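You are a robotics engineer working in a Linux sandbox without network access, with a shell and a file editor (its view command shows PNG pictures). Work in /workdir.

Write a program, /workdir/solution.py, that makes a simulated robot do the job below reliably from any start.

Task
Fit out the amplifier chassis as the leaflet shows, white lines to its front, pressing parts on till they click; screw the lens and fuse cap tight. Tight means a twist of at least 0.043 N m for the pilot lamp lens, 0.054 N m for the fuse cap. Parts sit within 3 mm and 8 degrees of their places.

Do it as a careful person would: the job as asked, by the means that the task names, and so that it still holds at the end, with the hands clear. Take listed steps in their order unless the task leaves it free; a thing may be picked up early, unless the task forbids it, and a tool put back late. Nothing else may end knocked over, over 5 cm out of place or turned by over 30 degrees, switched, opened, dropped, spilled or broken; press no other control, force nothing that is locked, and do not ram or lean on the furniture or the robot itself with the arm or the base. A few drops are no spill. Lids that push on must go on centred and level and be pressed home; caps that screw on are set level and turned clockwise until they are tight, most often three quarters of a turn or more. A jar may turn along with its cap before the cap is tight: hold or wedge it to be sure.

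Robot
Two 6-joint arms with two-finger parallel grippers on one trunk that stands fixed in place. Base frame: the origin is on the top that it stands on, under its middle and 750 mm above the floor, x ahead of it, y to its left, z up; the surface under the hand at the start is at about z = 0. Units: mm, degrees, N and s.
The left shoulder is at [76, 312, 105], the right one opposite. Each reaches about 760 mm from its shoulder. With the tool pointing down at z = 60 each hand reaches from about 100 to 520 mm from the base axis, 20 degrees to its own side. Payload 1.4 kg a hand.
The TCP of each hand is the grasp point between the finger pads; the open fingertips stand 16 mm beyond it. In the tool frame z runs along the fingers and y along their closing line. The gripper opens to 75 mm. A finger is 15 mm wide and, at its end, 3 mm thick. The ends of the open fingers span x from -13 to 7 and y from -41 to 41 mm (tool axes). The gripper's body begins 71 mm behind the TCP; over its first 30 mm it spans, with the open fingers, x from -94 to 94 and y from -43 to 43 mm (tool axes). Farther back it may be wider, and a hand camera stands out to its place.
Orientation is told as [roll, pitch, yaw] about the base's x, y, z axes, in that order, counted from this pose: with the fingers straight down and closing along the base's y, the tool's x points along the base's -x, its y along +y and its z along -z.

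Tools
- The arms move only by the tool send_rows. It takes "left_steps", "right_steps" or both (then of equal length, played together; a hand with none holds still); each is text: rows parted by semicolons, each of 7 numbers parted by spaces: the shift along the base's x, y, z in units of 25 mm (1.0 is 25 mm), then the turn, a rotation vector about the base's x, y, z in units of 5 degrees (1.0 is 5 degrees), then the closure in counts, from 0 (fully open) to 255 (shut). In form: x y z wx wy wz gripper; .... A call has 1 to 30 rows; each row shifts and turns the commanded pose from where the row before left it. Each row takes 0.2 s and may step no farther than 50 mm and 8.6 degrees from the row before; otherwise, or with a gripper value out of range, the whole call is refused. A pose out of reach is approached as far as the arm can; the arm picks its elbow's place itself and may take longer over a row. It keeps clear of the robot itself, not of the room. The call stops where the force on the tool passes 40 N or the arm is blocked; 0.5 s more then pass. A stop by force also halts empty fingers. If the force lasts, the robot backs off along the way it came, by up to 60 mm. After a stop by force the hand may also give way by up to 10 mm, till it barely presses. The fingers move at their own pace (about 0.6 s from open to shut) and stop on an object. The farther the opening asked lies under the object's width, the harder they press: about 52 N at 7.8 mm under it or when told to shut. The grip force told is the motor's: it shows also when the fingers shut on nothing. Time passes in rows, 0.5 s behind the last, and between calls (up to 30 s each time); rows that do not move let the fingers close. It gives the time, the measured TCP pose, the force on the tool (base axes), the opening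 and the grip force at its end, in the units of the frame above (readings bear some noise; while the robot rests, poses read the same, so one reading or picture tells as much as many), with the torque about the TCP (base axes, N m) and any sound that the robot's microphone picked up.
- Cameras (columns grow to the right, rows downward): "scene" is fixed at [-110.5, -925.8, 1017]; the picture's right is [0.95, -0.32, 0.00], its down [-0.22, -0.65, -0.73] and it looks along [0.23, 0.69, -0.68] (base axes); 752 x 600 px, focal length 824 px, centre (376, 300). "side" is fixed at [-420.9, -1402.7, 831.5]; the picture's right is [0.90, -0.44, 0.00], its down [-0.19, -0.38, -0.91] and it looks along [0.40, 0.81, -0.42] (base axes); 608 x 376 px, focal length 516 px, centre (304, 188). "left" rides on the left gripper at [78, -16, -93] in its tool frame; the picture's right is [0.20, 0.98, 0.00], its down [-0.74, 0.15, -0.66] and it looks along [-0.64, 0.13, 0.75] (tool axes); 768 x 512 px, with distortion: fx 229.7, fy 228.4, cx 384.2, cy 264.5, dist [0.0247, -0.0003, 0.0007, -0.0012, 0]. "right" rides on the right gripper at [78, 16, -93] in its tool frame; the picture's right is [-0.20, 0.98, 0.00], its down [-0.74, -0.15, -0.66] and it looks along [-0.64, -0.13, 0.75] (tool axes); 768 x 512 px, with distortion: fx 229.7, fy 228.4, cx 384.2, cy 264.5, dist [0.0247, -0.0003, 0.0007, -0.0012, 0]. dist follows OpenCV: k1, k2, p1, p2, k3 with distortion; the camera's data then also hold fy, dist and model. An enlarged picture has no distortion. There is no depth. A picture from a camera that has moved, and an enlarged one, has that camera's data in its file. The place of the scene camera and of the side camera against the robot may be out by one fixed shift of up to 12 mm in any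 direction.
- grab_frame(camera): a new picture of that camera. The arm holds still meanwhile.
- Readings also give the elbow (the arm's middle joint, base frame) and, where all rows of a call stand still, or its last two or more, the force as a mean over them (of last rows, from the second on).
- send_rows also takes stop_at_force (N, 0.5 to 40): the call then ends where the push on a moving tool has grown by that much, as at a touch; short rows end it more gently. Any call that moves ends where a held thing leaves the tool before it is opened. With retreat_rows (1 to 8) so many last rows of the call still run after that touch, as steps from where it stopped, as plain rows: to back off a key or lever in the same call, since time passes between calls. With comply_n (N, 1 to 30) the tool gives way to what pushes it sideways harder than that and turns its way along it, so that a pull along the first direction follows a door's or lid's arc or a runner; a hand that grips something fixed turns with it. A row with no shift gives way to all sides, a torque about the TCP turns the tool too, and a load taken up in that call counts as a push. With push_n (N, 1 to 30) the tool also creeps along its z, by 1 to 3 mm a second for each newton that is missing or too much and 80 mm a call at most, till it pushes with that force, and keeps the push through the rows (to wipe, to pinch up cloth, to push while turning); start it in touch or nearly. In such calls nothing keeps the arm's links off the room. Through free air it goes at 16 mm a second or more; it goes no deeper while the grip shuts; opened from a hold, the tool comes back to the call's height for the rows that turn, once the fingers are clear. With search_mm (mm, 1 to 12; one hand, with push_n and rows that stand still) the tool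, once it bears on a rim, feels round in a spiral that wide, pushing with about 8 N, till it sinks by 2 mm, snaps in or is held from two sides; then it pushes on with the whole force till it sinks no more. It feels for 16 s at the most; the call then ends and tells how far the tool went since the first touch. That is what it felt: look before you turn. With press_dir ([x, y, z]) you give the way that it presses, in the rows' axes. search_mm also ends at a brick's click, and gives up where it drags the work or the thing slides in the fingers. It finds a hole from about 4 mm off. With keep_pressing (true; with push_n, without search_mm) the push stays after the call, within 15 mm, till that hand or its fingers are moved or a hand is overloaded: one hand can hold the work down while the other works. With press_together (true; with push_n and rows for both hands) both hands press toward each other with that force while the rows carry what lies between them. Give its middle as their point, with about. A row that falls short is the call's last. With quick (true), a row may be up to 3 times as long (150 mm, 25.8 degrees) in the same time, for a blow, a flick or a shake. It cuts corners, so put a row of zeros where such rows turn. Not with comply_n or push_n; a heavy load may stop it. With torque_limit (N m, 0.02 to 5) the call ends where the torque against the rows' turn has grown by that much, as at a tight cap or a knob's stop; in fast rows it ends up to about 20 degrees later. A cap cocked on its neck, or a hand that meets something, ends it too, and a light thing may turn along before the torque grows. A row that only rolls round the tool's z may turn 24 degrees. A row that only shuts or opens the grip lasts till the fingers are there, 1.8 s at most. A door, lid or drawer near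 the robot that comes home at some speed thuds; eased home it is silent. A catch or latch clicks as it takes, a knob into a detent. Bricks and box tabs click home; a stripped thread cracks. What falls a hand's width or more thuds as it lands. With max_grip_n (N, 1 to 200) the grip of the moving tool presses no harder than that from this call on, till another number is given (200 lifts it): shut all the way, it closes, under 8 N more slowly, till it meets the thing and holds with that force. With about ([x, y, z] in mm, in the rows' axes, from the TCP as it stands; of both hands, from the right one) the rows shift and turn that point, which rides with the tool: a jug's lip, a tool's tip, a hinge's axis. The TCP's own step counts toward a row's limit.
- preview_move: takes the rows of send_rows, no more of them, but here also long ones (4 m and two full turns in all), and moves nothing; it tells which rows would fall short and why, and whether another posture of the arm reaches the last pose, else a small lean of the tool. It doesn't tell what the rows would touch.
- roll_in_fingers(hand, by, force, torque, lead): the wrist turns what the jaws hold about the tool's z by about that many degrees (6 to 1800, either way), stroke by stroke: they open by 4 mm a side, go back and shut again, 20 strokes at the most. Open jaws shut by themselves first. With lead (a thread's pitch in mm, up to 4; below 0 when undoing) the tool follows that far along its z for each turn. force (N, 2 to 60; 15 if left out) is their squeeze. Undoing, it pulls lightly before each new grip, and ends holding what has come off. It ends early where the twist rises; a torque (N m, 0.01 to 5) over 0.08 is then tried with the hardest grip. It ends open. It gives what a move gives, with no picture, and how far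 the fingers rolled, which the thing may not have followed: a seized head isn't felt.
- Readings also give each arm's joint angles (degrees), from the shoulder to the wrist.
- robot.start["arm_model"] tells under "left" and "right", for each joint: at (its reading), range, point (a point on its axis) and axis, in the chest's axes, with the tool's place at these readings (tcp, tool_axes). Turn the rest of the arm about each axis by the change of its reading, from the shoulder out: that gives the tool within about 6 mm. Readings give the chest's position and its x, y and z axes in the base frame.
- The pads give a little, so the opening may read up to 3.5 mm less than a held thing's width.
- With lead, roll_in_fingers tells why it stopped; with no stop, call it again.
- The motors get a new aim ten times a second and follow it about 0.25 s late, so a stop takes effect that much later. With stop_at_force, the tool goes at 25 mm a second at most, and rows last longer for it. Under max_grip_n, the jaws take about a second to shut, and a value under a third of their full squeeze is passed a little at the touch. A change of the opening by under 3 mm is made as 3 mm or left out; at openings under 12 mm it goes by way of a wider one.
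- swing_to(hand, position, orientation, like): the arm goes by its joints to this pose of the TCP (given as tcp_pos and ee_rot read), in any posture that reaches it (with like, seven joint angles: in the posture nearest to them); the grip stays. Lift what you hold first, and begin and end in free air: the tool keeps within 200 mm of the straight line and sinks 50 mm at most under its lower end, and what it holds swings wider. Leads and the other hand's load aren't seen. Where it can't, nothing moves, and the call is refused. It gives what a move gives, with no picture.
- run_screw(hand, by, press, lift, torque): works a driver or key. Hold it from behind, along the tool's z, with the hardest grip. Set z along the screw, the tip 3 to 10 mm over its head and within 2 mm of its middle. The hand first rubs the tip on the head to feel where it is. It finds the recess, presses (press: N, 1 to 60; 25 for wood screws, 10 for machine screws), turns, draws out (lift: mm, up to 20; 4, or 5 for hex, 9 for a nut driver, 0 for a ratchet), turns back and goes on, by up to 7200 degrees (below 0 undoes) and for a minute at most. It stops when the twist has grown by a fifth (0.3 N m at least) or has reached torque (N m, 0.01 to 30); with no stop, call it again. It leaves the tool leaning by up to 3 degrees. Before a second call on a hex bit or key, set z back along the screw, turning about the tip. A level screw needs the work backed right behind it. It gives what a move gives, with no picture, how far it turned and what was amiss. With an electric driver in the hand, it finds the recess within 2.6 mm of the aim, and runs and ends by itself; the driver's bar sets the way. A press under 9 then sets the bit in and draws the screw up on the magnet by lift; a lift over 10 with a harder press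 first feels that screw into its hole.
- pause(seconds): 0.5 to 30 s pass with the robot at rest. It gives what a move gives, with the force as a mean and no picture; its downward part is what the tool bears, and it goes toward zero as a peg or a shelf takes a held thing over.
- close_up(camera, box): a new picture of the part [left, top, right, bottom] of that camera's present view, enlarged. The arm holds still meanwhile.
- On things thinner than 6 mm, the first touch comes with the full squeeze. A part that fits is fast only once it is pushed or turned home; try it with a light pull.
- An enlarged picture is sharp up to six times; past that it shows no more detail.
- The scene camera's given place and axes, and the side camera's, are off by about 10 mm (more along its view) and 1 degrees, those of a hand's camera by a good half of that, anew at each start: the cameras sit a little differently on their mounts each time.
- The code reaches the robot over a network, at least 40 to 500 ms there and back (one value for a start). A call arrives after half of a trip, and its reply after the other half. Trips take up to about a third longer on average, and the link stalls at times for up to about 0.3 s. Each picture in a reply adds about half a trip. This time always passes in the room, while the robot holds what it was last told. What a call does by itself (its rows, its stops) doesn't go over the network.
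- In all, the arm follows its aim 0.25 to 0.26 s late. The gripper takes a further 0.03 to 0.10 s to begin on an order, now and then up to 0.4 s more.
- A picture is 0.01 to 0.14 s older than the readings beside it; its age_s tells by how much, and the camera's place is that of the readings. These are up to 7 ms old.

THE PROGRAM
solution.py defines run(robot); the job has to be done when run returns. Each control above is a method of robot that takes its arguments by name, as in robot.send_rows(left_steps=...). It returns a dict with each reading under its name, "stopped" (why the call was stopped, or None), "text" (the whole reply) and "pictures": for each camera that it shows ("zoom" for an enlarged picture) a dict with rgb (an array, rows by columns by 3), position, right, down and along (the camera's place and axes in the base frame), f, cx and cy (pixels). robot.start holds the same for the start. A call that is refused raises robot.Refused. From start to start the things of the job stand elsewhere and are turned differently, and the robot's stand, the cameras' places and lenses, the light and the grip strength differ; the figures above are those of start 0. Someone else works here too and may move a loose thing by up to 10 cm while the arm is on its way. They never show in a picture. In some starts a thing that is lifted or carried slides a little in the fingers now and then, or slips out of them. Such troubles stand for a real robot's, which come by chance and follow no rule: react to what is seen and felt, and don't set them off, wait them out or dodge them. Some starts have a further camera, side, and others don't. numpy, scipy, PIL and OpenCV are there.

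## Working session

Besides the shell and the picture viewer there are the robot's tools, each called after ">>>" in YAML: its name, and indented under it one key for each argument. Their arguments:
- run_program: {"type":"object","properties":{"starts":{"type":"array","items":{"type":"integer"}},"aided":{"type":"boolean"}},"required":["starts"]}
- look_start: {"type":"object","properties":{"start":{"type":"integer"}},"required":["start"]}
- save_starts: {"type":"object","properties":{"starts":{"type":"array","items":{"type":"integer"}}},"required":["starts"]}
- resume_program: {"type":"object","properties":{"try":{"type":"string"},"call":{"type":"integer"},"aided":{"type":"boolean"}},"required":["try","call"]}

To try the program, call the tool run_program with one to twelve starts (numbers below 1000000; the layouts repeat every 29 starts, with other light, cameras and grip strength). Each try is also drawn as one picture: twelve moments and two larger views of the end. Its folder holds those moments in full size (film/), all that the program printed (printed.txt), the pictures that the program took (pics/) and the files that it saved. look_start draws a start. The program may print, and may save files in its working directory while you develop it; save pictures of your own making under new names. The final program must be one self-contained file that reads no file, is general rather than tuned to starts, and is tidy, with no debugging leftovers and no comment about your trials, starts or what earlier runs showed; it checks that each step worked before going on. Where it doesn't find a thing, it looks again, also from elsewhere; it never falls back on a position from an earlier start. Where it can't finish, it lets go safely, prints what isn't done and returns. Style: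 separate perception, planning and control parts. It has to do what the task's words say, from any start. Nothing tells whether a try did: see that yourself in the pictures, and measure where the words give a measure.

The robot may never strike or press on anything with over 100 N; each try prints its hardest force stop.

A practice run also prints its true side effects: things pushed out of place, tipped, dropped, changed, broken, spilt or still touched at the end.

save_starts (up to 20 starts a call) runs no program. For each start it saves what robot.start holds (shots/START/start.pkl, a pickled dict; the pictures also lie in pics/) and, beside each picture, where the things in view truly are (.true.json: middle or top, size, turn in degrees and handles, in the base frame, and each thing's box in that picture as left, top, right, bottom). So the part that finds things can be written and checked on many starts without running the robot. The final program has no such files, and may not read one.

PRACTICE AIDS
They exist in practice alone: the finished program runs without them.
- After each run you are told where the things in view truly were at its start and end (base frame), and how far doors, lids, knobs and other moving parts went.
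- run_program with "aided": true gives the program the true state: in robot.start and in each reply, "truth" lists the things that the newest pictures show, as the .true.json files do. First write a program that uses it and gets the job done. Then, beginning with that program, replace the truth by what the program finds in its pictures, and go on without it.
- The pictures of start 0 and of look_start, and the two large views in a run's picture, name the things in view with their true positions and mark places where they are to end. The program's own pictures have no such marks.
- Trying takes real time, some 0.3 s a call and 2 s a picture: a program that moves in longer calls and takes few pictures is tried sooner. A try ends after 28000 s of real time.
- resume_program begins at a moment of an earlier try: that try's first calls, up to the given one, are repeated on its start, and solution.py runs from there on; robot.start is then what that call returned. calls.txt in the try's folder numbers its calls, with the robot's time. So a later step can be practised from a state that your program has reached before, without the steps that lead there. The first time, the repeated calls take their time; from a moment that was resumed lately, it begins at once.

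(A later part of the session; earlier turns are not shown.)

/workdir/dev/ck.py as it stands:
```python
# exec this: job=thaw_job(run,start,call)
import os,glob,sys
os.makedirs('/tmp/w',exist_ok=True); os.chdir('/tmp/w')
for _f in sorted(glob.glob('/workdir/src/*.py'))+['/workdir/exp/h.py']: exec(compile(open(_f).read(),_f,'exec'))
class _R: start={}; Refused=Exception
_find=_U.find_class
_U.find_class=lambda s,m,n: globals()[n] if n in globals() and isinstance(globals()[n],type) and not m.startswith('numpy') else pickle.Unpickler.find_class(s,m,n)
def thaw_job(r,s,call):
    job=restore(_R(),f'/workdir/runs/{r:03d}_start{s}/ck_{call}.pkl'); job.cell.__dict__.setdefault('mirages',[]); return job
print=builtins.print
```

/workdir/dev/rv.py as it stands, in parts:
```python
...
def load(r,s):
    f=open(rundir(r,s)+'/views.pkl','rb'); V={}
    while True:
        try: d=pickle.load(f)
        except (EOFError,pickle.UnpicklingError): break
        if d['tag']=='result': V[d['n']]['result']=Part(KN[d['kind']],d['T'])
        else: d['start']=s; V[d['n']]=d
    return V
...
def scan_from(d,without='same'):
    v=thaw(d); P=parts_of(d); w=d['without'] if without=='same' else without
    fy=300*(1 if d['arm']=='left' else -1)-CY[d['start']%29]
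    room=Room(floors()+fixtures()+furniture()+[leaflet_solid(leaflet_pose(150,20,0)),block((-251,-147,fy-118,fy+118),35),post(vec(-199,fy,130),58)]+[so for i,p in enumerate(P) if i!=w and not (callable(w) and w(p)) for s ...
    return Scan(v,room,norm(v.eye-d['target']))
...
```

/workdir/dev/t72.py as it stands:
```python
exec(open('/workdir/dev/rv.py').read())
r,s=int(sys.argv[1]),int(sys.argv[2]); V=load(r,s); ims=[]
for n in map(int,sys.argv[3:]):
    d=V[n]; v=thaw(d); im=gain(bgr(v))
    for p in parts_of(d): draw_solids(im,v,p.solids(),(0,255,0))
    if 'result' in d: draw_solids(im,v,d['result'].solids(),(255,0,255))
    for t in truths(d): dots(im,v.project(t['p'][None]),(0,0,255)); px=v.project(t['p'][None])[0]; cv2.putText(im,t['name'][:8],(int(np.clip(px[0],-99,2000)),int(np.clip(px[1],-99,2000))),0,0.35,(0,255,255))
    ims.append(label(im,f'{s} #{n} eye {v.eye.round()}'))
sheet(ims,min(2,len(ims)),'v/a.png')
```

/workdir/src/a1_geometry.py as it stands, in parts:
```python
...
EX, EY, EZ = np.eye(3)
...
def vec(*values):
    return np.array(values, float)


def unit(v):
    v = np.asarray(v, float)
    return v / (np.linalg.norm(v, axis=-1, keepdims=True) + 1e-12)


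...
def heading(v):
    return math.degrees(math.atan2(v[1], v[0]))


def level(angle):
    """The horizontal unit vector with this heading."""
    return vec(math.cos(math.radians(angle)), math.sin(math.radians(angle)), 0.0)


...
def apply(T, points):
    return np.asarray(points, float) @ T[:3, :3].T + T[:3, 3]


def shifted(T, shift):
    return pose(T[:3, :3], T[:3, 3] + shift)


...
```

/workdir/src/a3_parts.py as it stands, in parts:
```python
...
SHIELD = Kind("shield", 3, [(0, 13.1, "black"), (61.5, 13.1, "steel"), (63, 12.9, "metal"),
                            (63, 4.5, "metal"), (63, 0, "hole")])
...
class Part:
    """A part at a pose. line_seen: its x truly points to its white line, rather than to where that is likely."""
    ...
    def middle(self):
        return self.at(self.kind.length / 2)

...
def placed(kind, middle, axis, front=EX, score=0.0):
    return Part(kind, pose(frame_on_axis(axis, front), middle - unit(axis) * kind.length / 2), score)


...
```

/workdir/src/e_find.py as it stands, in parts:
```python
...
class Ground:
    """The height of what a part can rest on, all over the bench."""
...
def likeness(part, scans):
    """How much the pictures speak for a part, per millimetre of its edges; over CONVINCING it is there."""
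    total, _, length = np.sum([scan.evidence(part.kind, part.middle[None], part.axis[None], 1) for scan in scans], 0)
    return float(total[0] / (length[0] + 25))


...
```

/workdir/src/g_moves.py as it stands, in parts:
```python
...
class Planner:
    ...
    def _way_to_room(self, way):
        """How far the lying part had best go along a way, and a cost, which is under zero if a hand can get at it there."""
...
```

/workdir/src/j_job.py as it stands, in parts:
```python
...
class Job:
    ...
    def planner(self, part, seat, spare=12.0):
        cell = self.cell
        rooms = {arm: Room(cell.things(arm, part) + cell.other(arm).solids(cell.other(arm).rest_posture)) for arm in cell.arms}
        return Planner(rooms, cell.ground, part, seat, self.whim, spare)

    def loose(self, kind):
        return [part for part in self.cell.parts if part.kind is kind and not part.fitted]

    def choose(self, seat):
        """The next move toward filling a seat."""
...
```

```bash
cd /workdir; awk '$1>=435' runs/031_start250/log.txt | grep -v "glide\|settle\|travel" | cut -c1-220 | head -90; sed -n 115,217p src/a1_geometry.py
```

```text
 435   687   inplace #59 cam0.3 True like 0.85 shield [ -3. 113. 91.] t0.0 | err [0. 0. 0.] t0
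 435   687 SEAT preamp tube 3 shield cpu 82 mem 324 real 1646
 435   687  TAKE right park c24.4 [108.7 -457.3 16. ] t84 lean50 h60 gap26 tool37>50 to [-95. -245. 9.] t0
 436   692    > head pan, tilt: [12.7, 56.4]
 437   696    > head pan, tilt: [12.7, 56.4]
 439   696   again #60 cam0.3 True moved 3.6 like 0.52 shield [ 110.1 -459.9 13.9] t93.0 | err [ 0.1 -0.9 0.9] t90
 439   696   replan
 439   696  TAKE right ROLL c-10.0 [110.1 -459.9 13.9] t93 lean48 h38 gap0 tool46>46 to [114.2 -426.7 15.5] t93
 440   703    > head pan, tilt: [12.7, 56.4]
 442   703   again #61 unplaced cam0.0 True moved 0.7 like 0.36 shield [ 109.5 -459.7 14.1] t90.0 | err [-0.5 -0.7 1.1] t90
 442   703   replan
 442   703  TAKE right ROLL c-10.6 [109.5 -459.7 14.1] t90 lean107 h36 gap0 tool18>18 to [85.4 -482.9 14.1] t90
 443   708    > head pan, tilt: [12.7, 56.4]
 445   708   again #62 cam0.3 True moved 1.6 like 0.40 shield [ 110.4 -459.2 12.9] t90.0 | err [ 0.4 -0.2 -0.1] t90
 446   710    > head pan, tilt: [12.7, 56.4]
 447   711    > head pan, tilt: [12.7, 56.4]
 448   712    > head pan, tilt: [12.7, 56.4]
 449   719    > head pan, tilt: [12.7, 56.4]
 450   720    > head pan, tilt: [12.7, 56.4]
 451   722    > head pan, tilt: [12.7, 56.4]
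 451   722    get_clear right [0.3 -1.4 5.3]
 453   722   again #63 cam0.4 True moved 10.7 like 0.54 shield [ 109.3 -458.3 13.1] t90.0 | err [ 0.3 -0.3 0.1] t90
 453   722  TAKE right ROLL c-6.7 [109.3 -458.3 13.1] t90 lean99 h38 gap0 tool9>9 to [88.3 -483.8 13.1] t90
 454   736    > head pan, tilt: [12.7, 56.4]
 456   736   again #64 unplaced cam0.0 True moved 2.4 like 0.32 shield [ 111.1 -459.9 13.1] t90.0 | err [ 2.1 -1.9 0.1] t90
 456   736   replan
 456   736  TAKE right ROLL c-13.1 [111.1 -459.9 13.1] t90 lean96 h37 gap0 tool26>26 to [112. -426.6 13.1] t90
 457   749    > head pan, tilt: [12.7, 56.4]
 459   749   again #65 unplaced cam0.0 True moved 1.8 like 0.38 shield [ 109.4 -459.5 12.9] t90.0 | err [ 0.4 -1.5 -0.1] t90
 460   751    > head pan, tilt: [12.7, 56.4]
 461   752    > head pan, tilt: [12.7, 56.4]
 462   754    > head pan, tilt: [12.7, 56.4]
 463   760    > head pan, tilt: [12.7, 56.4]
 464   761    > head pan, tilt: [12.7, 56.4]
 465   763    > head pan, tilt: [12.7, 56.4]
 465   763    get_clear right [-4.5 3.6 8.4]
 467   763   again #66 unplaced cam0.0 True moved 7.4 like 0.39 shield [ 104.7 -460.8 17.4] t99.7 | err [-4.3 -2.8 5.4] t90
 467   763  TAKE right ROLL c-11.5 [104.7 -460.8 17.4] t100 lean98 h27 gap0 tool3>3 to [99.7 -428.3 22.7] t100
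 468   777    > head pan, tilt: [12.7, 56.4]
 470   777   again #67 cam0.7 True moved 6.7 like 0.31 shield [ 109.8 -460. 13.1] t90.0 | err [ 0.8 -2. 1.1] t90
 470   777   replan
 470   777  TAKE right ROLL c-8.1 [109.8 -460. 13.1] t90 lean97 h39 gap0 tool10>10 to [109.2 -426.4 13.1] t90
 471   782    > head pan, tilt: [12.7, 56.4]
 473   782   again #68 unplaced cam0.0 False moved 0.0 like 0.22 shield [ 109.8 -460. 13.1] t90.0 | err [ 0.8 -2. 1.1] t90
 473   782  SEARCH shield [109.8 -460. 13.1]
 474   785    > head pan, tilt: [12.7, 56.4]
 477   788    > head pan, tilt: [12.7, 56.4]
 479   788   again #70 unplaced cam0.0 True moved 1.6 like 0.55 shield [ 109.9 -459.8 13.2] t90.0 | err [ 0.9 -1.8 1.2] t90
 479   788  searched True ['shield [ 109.9 -459.8 13.2] t90.0 | err [ 0.9 -1.8 1.2] t90']
 479   788   replan
 479   788  TAKE right ROLL c-12.8 [109.9 -459.8 13.2] t90 lean61 h37 gap0 tool30>30 to [88.4 -485.3 13.2] t90
 480   798    > head pan, tilt: [12.7, 56.4]
 482   798   again #71 unplaced cam0.0 True moved 1.7 like 0.58 shield [ 108.4 -459.2 12.6] t90.0 | err [-0.6 -1.2 0.6] t90
 483   800    > head pan, tilt: [12.7, 56.4]
 484   801    > head pan, tilt: [12.7, 56.4]
 485   802    > head pan, tilt: [12.7, 56.4]
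 486   803    > head pan, tilt: [12.7, 56.4]
 487   810    > head pan, tilt: [12.7, 56.4]
 488   811    > head pan, tilt: [12.7, 56.4]
 489   812    > head pan, tilt: [12.7, 56.4]
 489   812    get_clear right [-0.3 1.9 4.8]
 491   812   again #72 unplaced cam0.0 False moved 0.0 like -0.17 shield [ 99.4 -455.8 13.2] t90.0 | err [-10.6 2.2 1.2] t90
 491   812  SEARCH shield [99.4 -455.8 13.2]
 492   816    > head pan, tilt: [12.7, 56.4]
 495   820    > head pan, tilt: [12.7, 56.4]
 497   820   again #74 unplaced cam0.0 True moved 3.6 like 0.49 shield [ 110.4 -457.3 13.3] t90.0 | err [0.4 0.7 1.3] t90
 497   820  searched True ['shield [ 110.4 -457.3 13.3] t90.0 | err [0.4 0.7 1.3] t90']
 497   820  TAKE right ROLL c-13.7 [110.4 -457.3 13.3] t90 lean92 h40 gap0 tool11>11 to [109.6 -424. 13.3] t90
 498   832    > head pan, tilt: [12.7, 56.4]
 500   832   again #75 cam0.3 True moved 2.2 like 0.35 shield [ 110.6 -459.5 13.4] t90.0 | err [ 0.6 -1.5 1.4] t90
 501   834    > head pan, tilt: [12.7, 56.4]
 502   835    > head pan, tilt: [12.7, 56.4]
 503   836    > head pan, tilt: [12.7, 56.4]
 504   843    > head pan, tilt: [12.7, 56.4]
 505   844    > head pan, tilt: [12.7, 56.4]
 506   846    > head pan, tilt: [12.7, 56.4]
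 506   846    get_clear right [1.2 -0.9 9.6]
 508   846   again #76 cam0.4 False moved 0.0 like -0.36 shield [ 100.1 -454. 13.3] t90.0 | err [-10.9 4. 1.3] t90
 508   846  SEARCH shield [100.1 -454. 13.3]
 509   849    > head pan, tilt: [12.7, 56.4]
 512   852    > head pan, tilt: [12.7, 56.4]
 514   852   again #78 unplaced cam0.0 True moved 4.2 like 0.52 shield [ 111.1 -459.9 13.5] t90.0 | err [ 0.1 -1.9 1.5] t90
 514   852  searched True ['shield [ 111.1 -459.9 13.5] t90.0 | err [ 0.1 -1.9 1.5] t90']
 514   852  TAKE right ROLL c-12.2 [111.1 -459.9 13.5] t90 lean116 h35 gap0 tool35>35 to [90.8 -486.4 13.5] t90
 515   864    > head pan, tilt: [12.7, 56.4]
 517   864   again #79 unplaced cam0.0 True moved 1.3 like 0.59 shield [ 110.3 -459.5 12.6] t90.0 | err [-0.7 -1.5 0.6] t90
 518   865    > head pan, tilt: [12.7, 56.4]
 519   867    > head pan, tilt: [12.7, 56.4]
 520   868    > head pan, tilt: [12.7, 56.4]
 521   875    > head pan, tilt: [12.7, 56.4]
class Kinematics:
    SHOULDER_OUT = 20.0
    UPPER_ARM = 264.0
    FOREARM = 252.24
    FOREARM_BEND = 13.76
    WRIST = 74.0
    INWARD_SWING = 86.0  # farther in, the forearm meets the mast
    HAND = vec(44.0, 0.0, 166.3)
    HAND_WEIGHT_AT = vec(-35.0, 0.0, -95.0)
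    STIFFNESS = vec(80, 80, 80, 10, 10, 10)  # N m a radian

    def __init__(self, model, chest):
        self.sign = model["axis"][0][2]
        self.sign_of_side = 1 if model["point"][0][1] > 0 else -1
        self.base = vec(*model["point"][0][:2], 0.0) + vec(0.0, 0.0, chest[2])
        ends = np.array([self.from_reading([r[k] for r in model["range"]]) for k in (0, 1)])
        self.low, self.high = ends.min(0), ends.max(0)
        self.low[2] = self.FOREARM_BEND + 10
        (self.low if self.sign_of_side > 0 else self.high)[0] = -self.sign_of_side * self.INWARD_SWING

    def from_reading(self, a):
        s = self.sign
        return vec(s * a[0], a[1], a[3], a[4], s * (a[5] - 90.0), s * a[6])

    def chain(self, q):
        """The shoulder, elbow, wrist and hand root as points, and the tool's pose."""
        out = level(q[0])
        side = vec(-out[1], out[0], 0.0)

        def way(pitch):
            return out * math.sin(math.radians(pitch)) + EZ * math.cos(math.radians(pitch))

        shoulder = self.base + self.SHOULDER_OUT * out
        elbow = shoulder + self.UPPER_ARM * way(q[1])
        wrist = elbow + self.FOREARM * way(q[1] + q[2] - self.FOREARM_BEND)
        z = way(q[1] + q[2] + q[3])
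        root = wrist + self.WRIST * z
        R = np.column_stack([cross(side, z), side, z]) @ rot(EX * q[4]) @ rot(EZ * q[5])
        return np.array([shoulder, elbow, wrist, root]), pose(R, root + R @ self.HAND)

    def forward(self, q):
        return self.chain(q)[1]

    def wrist_points(self, q):
        """For one posture or many: points in the tool frame along the wrist and along the motor that stands out from it."""
        yaw, roll = np.moveaxis(np.radians(q[..., 4:]), -1, 0)
        out = np.stack([-np.cos(roll), np.sin(roll), 0 * roll], -1)
        back = -self.WRIST * np.stack([np.sin(yaw) * np.sin(roll), np.sin(yaw) * np.cos(roll), np.cos(yaw)], -1)
        return np.stack([38 * out, 72 * out, back / 2, back], -2) - self.HAND

    def levers(self, q, point):
        """The lever that an upward force at a point of the tool has about each joint."""
        (shoulder, elbow, wrist, root), T = self.chain(q)
        side = level(q[0] + 90.0)
        axes = np.array([EZ, side, side, side, cross(side, unit(root - wrist)), T[:3, 2]])
        arms = apply(T, point) - np.array([shoulder, shoulder, elbow, wrist, root, root])
        return arms[:, 1] * axes[:, 0] - arms[:, 0] * axes[:, 1]

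    def loads(self, q):
        """How hard the hand's weight turns each joint, as its lever in units of 100 mm."""
        return -self.levers(q, self.HAND_WEIGHT_AT) / 100.0

    def pressing(self, q, point, force):
        """The joints to aim for, so that a point of the tool that is stopped at q presses straight down."""
        return q - np.degrees(force * self.levers(q, point) / 1000.0 / self.STIFFNESS)

    def inverse(self, T):
        """The joints for one tool pose or many, whatever their limits; not a number out of reach."""
        x, y, z = np.moveaxis(T[..., :3, 3] - T[..., :3, :3] @ self.HAND - self.base, -1, 0)
        swing = np.arctan2(y, x)
        cos, sin = np.cos(swing)[..., None], np.sin(swing)[..., None]
        out, side, up = T[..., 0, :3] * cos + T[..., 1, :3] * sin, T[..., 1, :3] * cos - T[..., 0, :3] * sin, T[..., 2, :3]
        yaw = -np.arcsin(np.clip(side[..., 2], -1, 1))
        pitch = np.arctan2(out[..., 2], up[..., 2]) % (2 * math.pi)
        r = np.hypot(x, y) - self.WRIST * np.sin(pitch) - self.SHOULDER_OUT
        h = z - self.WRIST * np.cos(pitch)
        a, b = self.UPPER_ARM, self.FOREARM
        c = (r * r + h * h - a * a - b * b) / (2 * a * b)
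        bend = np.arccos(np.where(np.abs(c) > 0.99, np.nan, c))
        shoulder = np.arctan2(r, h) - np.arctan2(b * np.sin(bend), a + b * c)
        elbow = bend + math.radians(self.FOREARM_BEND)
        across = out * np.cos(pitch)[..., None] - up * np.sin(pitch)[..., None]
        roll = np.arctan2(-across[..., 1], across[..., 0])
        return np.degrees(np.stack([swing, shoulder, elbow, pitch - shoulder - elbow, yaw, roll], -1))

    def folding_margin(self, q):
        """About how much farther the arm can fold before its hand or its camera meets the upper arm."""
        _, _, elbow, pitch, yaw, roll = np.moveaxis(np.radians(q), -1, 0)
        x, y, z = self.HAND + (75, -18 * self.sign_of_side, -118)
        x, y = x * np.cos(roll) - y * np.sin(roll), x * np.sin(roll) + y * np.cos(roll)
        y, z = y * np.cos(yaw) - z * np.sin(yaw), y * np.sin(yaw) + z * np.cos(yaw)
        camera = self.FOREARM * np.exp(1j * (elbow - math.radians(self.FOREARM_BEND))) + (self.WRIST + z + 1j * x) * np.exp(1j * (elbow + pitch))
        apart = np.sqrt(np.maximum(camera.real, 0) ** 2 + camera.imag ** 2 + y * y)
        return np.minimum(190 - np.degrees(elbow + 0.72 * pitch), (apart - 62) / 3.5)

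    def margin(self, q):
        """How far the joints stay from their limits."""
        return np.nan_to_num(np.minimum(np.minimum(q - self.low, self.high - q).min(-1), self.folding_margin(q)), nan=-99.0)


def pose_from_reading(position, roll_pitch_yaw):
    R = Rotation.from_euler("xyz", roll_pitch_yaw, degrees=True).as_matrix()
    return pose(R @ TOOL_DOWN, position)
```

```bash
cd /workdir; cat > dev/p8.py <<'EOF'
exec(open('/workdir/dev/ck.py').read())
job=thaw_job(31,250,435); seat=job.seats[0]; part=job.loose(SHIELD)[0]
h=heading(part.axis)
part.T=placed(SHIELD,vec(110,-459,13.1),level(h),EZ).T
for i in range(5):
    t=time.time(); print(part.middle,round(heading(part.axis)))
    p=job.planner(part,seat); print('   ways',[p._way_to_room(level(heading(part.axis)+a)) for a in (90,-90,0,180)])
    m=job.choose(seat); T=part.T@m.grip
    print('  ',round(m.cost,1),m.stroke and m.stroke[-2],'tip',apply(T,16*EZ),'z',T[:3,2],'y',T[:3,1],m.gap,m.place[:3,3],f'{time.time()-t:.1f}s')
    if m.stroke is None: break
    part.nudged_from.append(part.middle); part.T=m.place
EOF
timeout 400 python dev/p8.py; sed -n 1,153p src/a2_bench.py | grep -n "def furniture" -A22
```

```text
[ 110.  -459.    13.1] -131
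   ways [(inf, 0), (inf, 0), (-16.875, 5), (np.float64(-2.7423383954440883), 5)]
   24.8 None tip [  96.9 -474.2    8.6] z [ 0.4  0.5 -0.8] y [-0.8  0.7  0. ] 26.2 [ -95. -245.    9.] 2.0s
83:def furniture():
84-    return [block((188, 330, 374, 491), 90.0), block((141, 190, 395, 475), 39.5, 35.5),  # label printer, its tray
85-            block((205, 330, 268, 348), 120.0),  # stapler
86-            block((56, 122, 529, 720), 28.0), block((118, 330, 529, 720), 52.0), block((66, 106, 540, 720), 33.0),  # scale
87-            block((-74, 40, 544, 700), 80.0),  # carton
88-            block((100, 215, -402, -227), 42.0), block((215, 330, -402, -227), 70.0),  # calculator
89-            block((126.5, 330, -700, -455.5), 42.5),  # desk tray
90-            block((330, 500, -900, 900), 900.0)]  # wall
91-
92-
93-class Room:
94-    """A set of solids that tells distances and lines of sight."""
95-
96-    def __init__(self, solids):
97-        self.solids = list(solids)
98-        self.into = np.array([inv(s.T) for s in self.solids])
99-        self.R = self.into[:, :3, :3].transpose(2, 1, 0).reshape(3, -1)
100-        self.p = self.into[:, :3, 3].T
101-        self.half = np.array([s.half for s in self.solids]).T
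102-        self.round = np.array([s.round for s in self.solids])
103-
104-    def _local(self, points):
105-        return (points @ self.R).reshape(len(points), *self.p.shape) + self.p
```

```bash
cd /workdir; timeout 100 python dev/t72.py 31 250 60 71 && echo ok
```

```text
ok
```

View /workdir/v/a.png

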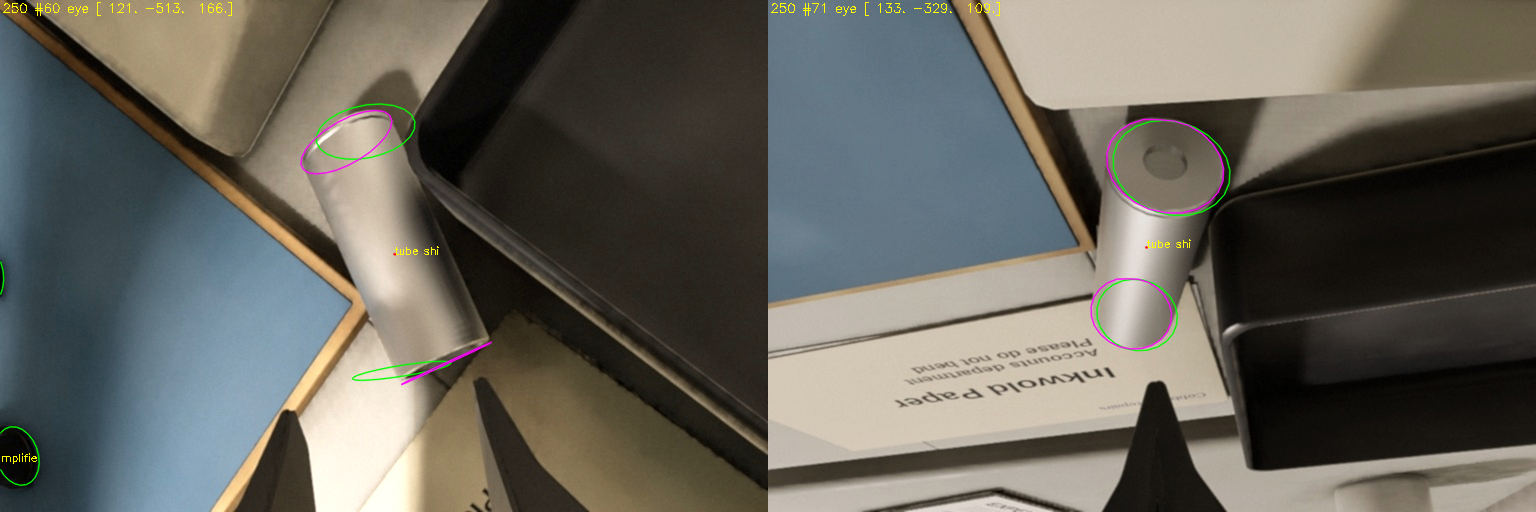

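```bash
cd /workdir; awk '$1>=521' runs/031_start250/log.txt | grep -v "glide\|settle\|travel\|head pan\|get_clear\|SEARCH" | cut -c1-200 | head -70; cat dev/t81.py; cat dev/rv.py
```

```text
 525   878   again #80 unplaced cam0.0 True moved 10.3 like 0.60 shield [ 110.4 -460. 12.3] t90.0 | err [-0.6 -2. 0.3] t90
 525   878  TAKE right ROLL c-9.1 [110.4 -460. 12.3] t90 lean128 h31 gap0 tool40>40 to [90.4 -486.8 12.3] t90
 529   896   again #81 cam0.2 True moved 2.1 like 0.54 shield [ 111.3 -459.3 14. ] t87.2 | err [ 0.3 -1.3 2. ] t90
 529   896   replan
 529   896  TAKE right ROLL c-12.1 [111.3 -459.3 14. ] t87 lean42 h41 gap0 tool46>46 to [110.7 -426.2 12.5] t87
 532   906   again #82 unplaced cam0.0 True moved 0.5 like 0.56 shield [ 111. -459.1 13.7] t92.0 | err [ 0. -1.1 1.7] t90
 540   920   again #83 cam0.1 False moved 0.0 like -0.31 shield [ 101.3 -456.2 14. ] t87.2 | err [-9.7 -3.2 2. ] t90
 546   927   again #85 unplaced cam0.0 True moved 1.4 like 0.52 shield [ 110.8 -452.3 14.3] t92.5 | err [-0.2 0.7 2.3] t90
 546   927  searched True ['shield [ 110.8 -452.3 14.3] t92.5 | err [-0.2 0.7 2.3] t90']
 552   933   again #87 cam0.1 True moved 5.4 like 0.35 shield [ 112. -527.9 14.8] t86.0
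 552   933  searched True ['shield [ 112. -527.9 14.8] t86.0']
 552   933  TAKE right ROLL c-11.9 [112. -527.9 14.8] t86 lean113 h36 gap0 tool40>40 to [101.9 -559.6 12.6] t86
 555   942   again #88 cam0.3 True moved 3.3 like 0.37 shield [ 108.7 -528.1 14.3] t86.2
 563   956   again #89 cam0.1 False moved 0.0 like -0.04 shield [ 101. -528.2 14.8] t86.0
 572   964   again #92 unplaced cam0.0 False moved 0.0 like -0.51 shield [ 62.3 -609.3 18.7] t101.1
 575   967   again #93 unplaced cam0.0 False moved 0.0 like -0.54 shield [ 62.3 -609.3 18.7] t101.1
 584   975   again #96 cam0.4 False moved 0.0 like -0.15 shield [ 111.6 -508.4 12.9] t89.9
 587   978   again #97 unplaced cam0.0 False moved 0.0 like -0.41 shield [ 111.6 -508.4 12.9] t89.9
 593   984   again #99 unplaced cam0.0 False moved 0.0 like -0.10 shield [ 53.3 -467.9 14.7] t88.2
 596   987   again #100 cam0.4 False moved 0.0 like -0.06 shield [ 53.3 -467.9 14.7] t88.2
 602   995   again #102 unplaced cam0.0 True moved 5.6 like 0.53 shield [ -91.6 -475. 15.6] t85.0
 602   995  searched True ['shield [ -91.6 -475. 15.6] t85.0']
 602   995  TAKE right park c27.4 [-91.6 -475. 15.6] t85 lean50 h60 gap26 tool38>50 to [-95. -245. 9.] t0
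 605   998   again #103 cam0.3 True moved 3.9 like 0.56 shield [ -88.5 -476.1 13.4] t90.0
 605   998   replan
 605   998  TAKE right park c37.8 [-88.5 -476.1 13.4] t90 lean78 h62 gap26 tool19>78 to [-20. -125. 59.] t0
 608  1000   again #104 cam0.3 True moved 6.5 like 0.38 shield [ -94.9 -476.5 12.7] t90.0
 613  1006     close_in True 4 [0. -0.5 -2.9] tcp[-63.4 -479.3 25.9] F[2.1 -1.9 9.1] Mz0.06 gap37.8 g0 aim[-0.6 1.2 -2.6]
 614  1008   grip moved [-0.9 2.9 -4.8] foot[-126.4 -477.7 12.7] t90.0 F[0.6 -1.5 2.9] Mz-0.04 gap0.0 g41 aim[0.2 -1.7 2.1]
 615  1009   release foot[-126.4 -477.7 12.7] t90.0 F[0.6 -1.5 2.9] Mz-0.04 gap0.0 g41 aim[0.2 -1.7 2.1] moved [-0.4 3.9 5. ]
 615  1009 PRINT shield: the fingers did not close on the shield
 617  1013  TAKE right ROLL c4.3 [-94.9 -476.5 12.7] t90 lean69 h36 gap0 tool33>33 to [-126. -488.3 12.7] t90
 620  1023   again #105 unplaced cam0.0 False moved 0.0 like -0.28 shield [ -94.9 -476.5 12.7] t90.0
 629  1031   again #108 unplaced cam0.0 False moved 0.0 like 0.09 shield [ -26.6 -468.8 15.8] t92.6
 632  1034   again #109 cam0.3 False moved 0.0 like -0.33 shield [ -26.6 -468.8 15.8] t92.6
 647  1055   again #114 cam0.3 False moved 0.0 like -0.31 shield [ -14.1 -468.2 19.8] t79.3
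 650  1058   again #115 cam0.3 False moved 0.0 like -0.23 shield [ -14.1 -468.2 19.8] t79.3
 659  1070   again #118 cam0.2 True moved 4.7 like 0.64 shield [ 55.3 -474.8 16.5] t83.5
 659  1070  searched True ['shield [ 55.3 -474.8 16.5] t83.5']
 659  1070   replan
 659  1070  TAKE right park c32.7 [55.3 -474.8 16.5] t84 lean66 h44 gap26 tool18>66 to [-20. -125. 59.] t0
 662  1074   again #119 unplaced cam0.0 True moved 7.7 like 0.58 shield [ 48.5 -474.2 20.1] t74.4
 665  1079     close_in True 2 [1.5 0. 0.6] tcp[55.8 -474.2 33.1] F[0.7 -0.7 0.3] Mz0.02 gap38.1 g0 aim[1.5 -0. 0.3]
 666  1080   grip moved [0.1 0.1 0.1] foot[18.2 -473.9 11.6] t74.4 F[-0.2 -0.7 0.6] Mz-0.01 gap0.0 g41 aim[1.4 -0.1 0.2]
 667  1081   release foot[18.2 -473.9 11.6] t74.4 F[-0.2 -0.7 0.6] Mz-0.01 gap0.0 g41 aim[1.4 -0.1 0.2] moved [-0.1 0. -0.2]
 667  1081 PRINT shield: the fingers did not close on the shield
 669  1085  TAKE right park c31.3 [48.5 -474.2 20.1] t74 lean57 h57 gap26 tool17>57 to [-35. -260. 9.] t0
 672  1087   again #120 unplaced cam0.0 True moved 2.3 like 0.59 shield [ 50.5 -473.3 19.1] t76.5
 676  1093   grip moved [-1.2 -1.3 -0.2] foot[19.8 -473.1 11.7] t76.5 F[0.3 -0.2 0.3] Mz0.00 gap0.0 g41 aim[0.7 1. -0.6]
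 677  1094   release foot[19.8 -473.1 11.7] t76.5 F[0.3 -0.2 0.3] Mz0.00 gap0.0 g41 aim[0.7 1. -0.6] moved [-0.1 0.2 -0. ]
 677  1094 PRINT shield: the fingers did not close on the shield
 679  1098  TAKE right park c36.8 [50.5 -473.3 19.1] t76 lean66 h16 gap26 tool17>66 to [-20. -125. 59.] t0
 682  1100   again #121 unplaced cam0.0 False moved 0.0 like -0.36 shield [ 50.5 -473.3 19.1] t76.5
 685  1103  searched True ['shield [ 54.2 -474.4 16.5] t83.0']
 685  1103   replan
 685  1103  TAKE right park c44.2 [54.2 -474.4 16.5] t83 lean78 h41 gap26 tool16>78 to [-20. -125. 59.] t0
 688  1107   again #123 unplaced cam0.0 False moved 0.0 like -0.22 shield [ 54.2 -474.4 16.5] t83.0
 691  1110  searched True ['shield [ 55. -474.5 18.1] t80.6']
 691  1110   replan
 691  1110  TAKE right park c38.9 [55. -474.5 18.1] t81 lean66 h23 gap26 tool20>66 to [-20. -125. 59.] t0
 694  1114   again #125 unplaced cam0.0 False moved 0.0 like -0.22 shield [ 55. -474.5 18.1] t80.6
 699  1121   grip moved [-2.6 1.5 -2.3] foot[23.9 -474.1 12.9] t80.6 F[-1.5 -0.3 0.7] Mz-0.02 gap0.0 g41 aim[1.7 -0.9 1.3]
 700  1122   release foot[23.9 -474.1 12.9] t80.6 F[-1.5 -0.3 0.7] Mz-0.02 gap0.0 g41 aim[1.7 -0.9 1.3] moved [1.4 1. 2.9]
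 700  1122 PRINT shield: the fingers did not close on the shield
 702  1126  TAKE right park c44.2 [55. -474.5 18.1] t81 lean78 h61 gap26 tool3>78 to [-20. -125. 59.] t0
 705  1128   again #126 cam0.1 True moved 8.8 like 0.61 shield [ 46.3 -473.3 18.3] t69.7
 705  1128   replan
 705  1128  TAKE right park c37.3 [46.3 -473.3 18.3] t70 lean66 h58 gap26 tool28>66 to [-20. -80. 59.] t0
 708  1131   again #127 unplaced cam0.0 False moved 0.0 like -0.22 shield [ 46.3 -473.3 18.3] t69.7
 711  1134  searched True ['shield [ 54.7 -474.8 16.3] t84.1']
exec(open('/workdir/dev/rv.py').read())
def three(p,scans):
    sh=np.outer([0,1,-1],p.axis*(1,1,0))*p.kind.length
    total,_,length=np.sum([s.evidence(p.kind,p.middle+sh,np.tile(p.axis,(3,1)),1) for s in scans],0)
    return (total/(length+25)).round(2)
V=load(30,221); ns=[n for n in V if V[n]['call']<=82 and V[n]['arm']=='right']
scans=[scan_from(V[n]) for n in ns]; g=Ground()
for p in candidates(SHIELD,9,AREAS['right'],scans,g): print(p.middle.round(),round(p.tilt),round(heading(p.axis)),round(p.score),three(p,scans))
print('again in 221')
rows=[]
for s in (221,205,206,207,210,211,213):
    V=load(30,s)
    for n,d in V.items():
        p=d.get('result')
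        if p is not None and p.tilt>70 and p.middle[2]<45:
            r=three(p,[scan_from(d)]); t=min([norm(x['p']-p.middle) for x in truths(d)]+[99])
            if max(r[1:])>0.02 or t>5: print(s,n,p.kind.name,p.middle.round(),r,round(t))
exec(open('/workdir/dev/lib.py').read())
KN={k.name:k for k in KINDS}
def rundir(r,s): return f'/workdir/runs/{r:03d}_start{s}'
@functools.lru_cache(maxsize=2)
def load(r,s):
    f=open(rundir(r,s)+'/views.pkl','rb'); V={}
    while True:
        try: d=pickle.load(f)
        except (EOFError,pickle.UnpicklingError): break
        if d['tag']=='result': V[d['n']]['result']=Part(KN[d['kind']],d['T'])
        else: d['start']=s; V[d['n']]=d
    return V
def parts_of(d):
    P=[]
    for n,T,l,f in d['parts']:
        p=Part(KN[n],T); p.line_seen,p.fitted=l,f; P.append(p)
    return P
def scan_from(d,without='same'):
    v=thaw(d); P=parts_of(d); w=d['without'] if without=='same' else without
    fy=300*(1 if d['arm']=='left' else -1)-CY[d['start']%29]
    room=Room(floors()+fixtures()+furniture()+[leaflet_solid(leaflet_pose(150,20,0)),block((-251,-147,fy-118,fy+118),35),post(vec(-199,fy,130),58)]+[so for i,p in enumerate(P) if i!=w and not (callable(w) and w(p)) for so in p.solids()])
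    return Scan(v,room,norm(v.eye-d['target']))
def truths(d): return [dict(t,p=vec(*t['centre'])-(259.0,CY[d['start']%29],0)) for t in d['truth'] if 'centre' in t]
def label(im,s,c=(0,255,255)): cv2.putText(im,str(s),(2,12),0,0.42,c); return im
def sheet(ims,cols,path):
    h,w=ims[0].shape[:2]; ims=[cv2.resize(i,(w,h)) for i in ims]; ims+= [np.zeros_like(ims[0])]*(-len(ims)%cols)
    cv2.imwrite(path,np.vstack([np.hstack(ims[i:i+cols]) for i in range(0,len(ims),cols)]))
R27=[147,148,149,152,153,155,156,157,159,163,164,165]
```

```bash
cd /workdir; cat > dev/t90.py <<'EOF'
exec(open('/workdir/dev/rv.py').read())
V=load(31,250); g=Ground()
def five(p,scans):
    L=p.kind.length; h=unit(p.axis*(1,1,0))
    return [round(likeness(Part(p.kind,shifted(p.T,s)),scans),2) for s in (0*h,L*p.axis,-L*p.axis,L*h,-L*h,0.5*L*h,-0.5*L*h)]
for n,d in V.items():
    p=d.get('result')
    if p is not None and p.kind is SHIELD and p.tilt>60 and n>59:
        r=five(p,[scan_from(d)])
        if r[0]>0.3: print(n,p.middle.round(),round(p.tilt),r)
EOF
timeout 300 python dev/t90.py; timeout 100 python dev/t72.py 31 250 102 118 126 87 && echo ok
```

```text
60 [ 110. -460.   14.] 93 [0.53, -0.02, -0.09, -0.0, 0.01, -0.12, -0.31]
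61 [ 110. -460.   14.] 90 [0.39, -0.52, -0.1, -0.52, -0.1, -0.35, -0.08]
62 [ 110. -459.   13.] 90 [0.41, -0.27, -0.29, -0.27, -0.29, -0.18, -0.29]
63 [ 109. -458.   13.] 90 [0.53, -0.02, -0.25, -0.02, -0.25, -0.08, -0.22]
64 [ 111. -460.   13.] 90 [0.34, -0.2, -0.0, -0.2, -0.0, -0.11, -0.19]
65 [ 109. -460.   13.] 90 [0.35, -0.2, 0.01, -0.2, 0.01, -0.04, -0.14]
66 [ 105. -461.   17.] 100 [0.34, -0.16, -0.04, -0.19, -0.26, -0.32, -0.23]
67 [ 110. -460.   13.] 90 [0.34, -0.21, -0.03, -0.21, -0.03, -0.15, -0.14]
70 [ 110. -460.   13.] 90 [0.53, -0.45, 0.03, -0.45, 0.03, -0.27, -0.01]
71 [ 108. -459.   13.] 90 [0.56, 0.35, -0.01, 0.35, -0.01, 0.24, -0.03]
74 [ 110. -457.   13.] 90 [0.46, -0.27, -0.02, -0.27, -0.02, -0.02, -0.15]
75 [ 111. -460.   13.] 90 [0.38, -0.24, 0.11, -0.24, 0.11, -0.12, -0.11]
78 [ 111. -460.   14.] 90 [0.5, -0.46, 0.0, -0.46, 0.0, -0.3, -0.08]
79 [ 110. -460.   13.] 90 [0.58, -0.49, 0.19, -0.49, 0.19, -0.45, -0.04]
80 [ 110. -460.   12.] 90 [0.58, -0.52, 0.3, -0.52, 0.3, -0.34, 0.09]
81 [ 111. -459.   14.] 87 [0.54, -0.2, -0.12, -0.2, -0.21, -0.27, -0.3]
82 [ 111. -459.   14.] 92 [0.55, -0.11, -0.14, -0.09, -0.08, -0.17, -0.37]
85 [ 111. -452.   14.] 92 [0.51, -0.21, 0.0, -0.2, 0.03, -0.02, -0.17]
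88 [ 109. -528.   14.] 86 [0.31, -0.01, -0.23, -0.0, -0.24, -0.04, -0.06]
102 [ -92. -475.   16.] 85 [0.52, 0.24, -0.14, 0.41, -0.15, 0.19, 0.06]
103 [ -88. -476.   13.] 90 [0.54, 0.42, -0.12, 0.42, -0.12, 0.3, 0.05]
104 [ -95. -476.   13.] 90 [0.38, 0.15, -0.24, 0.15, -0.24, 0.13, 0.01]
118 [  55. -475.   16.] 84 [0.64, -0.06, 0.17, -0.06, -0.04, 0.01, 0.17]
119 [  49. -474.   20.] 74 [0.59, -0.07, 0.08, -0.46, -0.1, 0.1, -0.08]
120 [  50. -473.   19.] 76 [0.6, -0.06, 0.1, -0.38, -0.1, 0.09, -0.04]
126 [  46. -473.   18.] 70 [0.62, -0.15, 0.04, -0.38, -0.16, 0.12, -0.11]
ok
```

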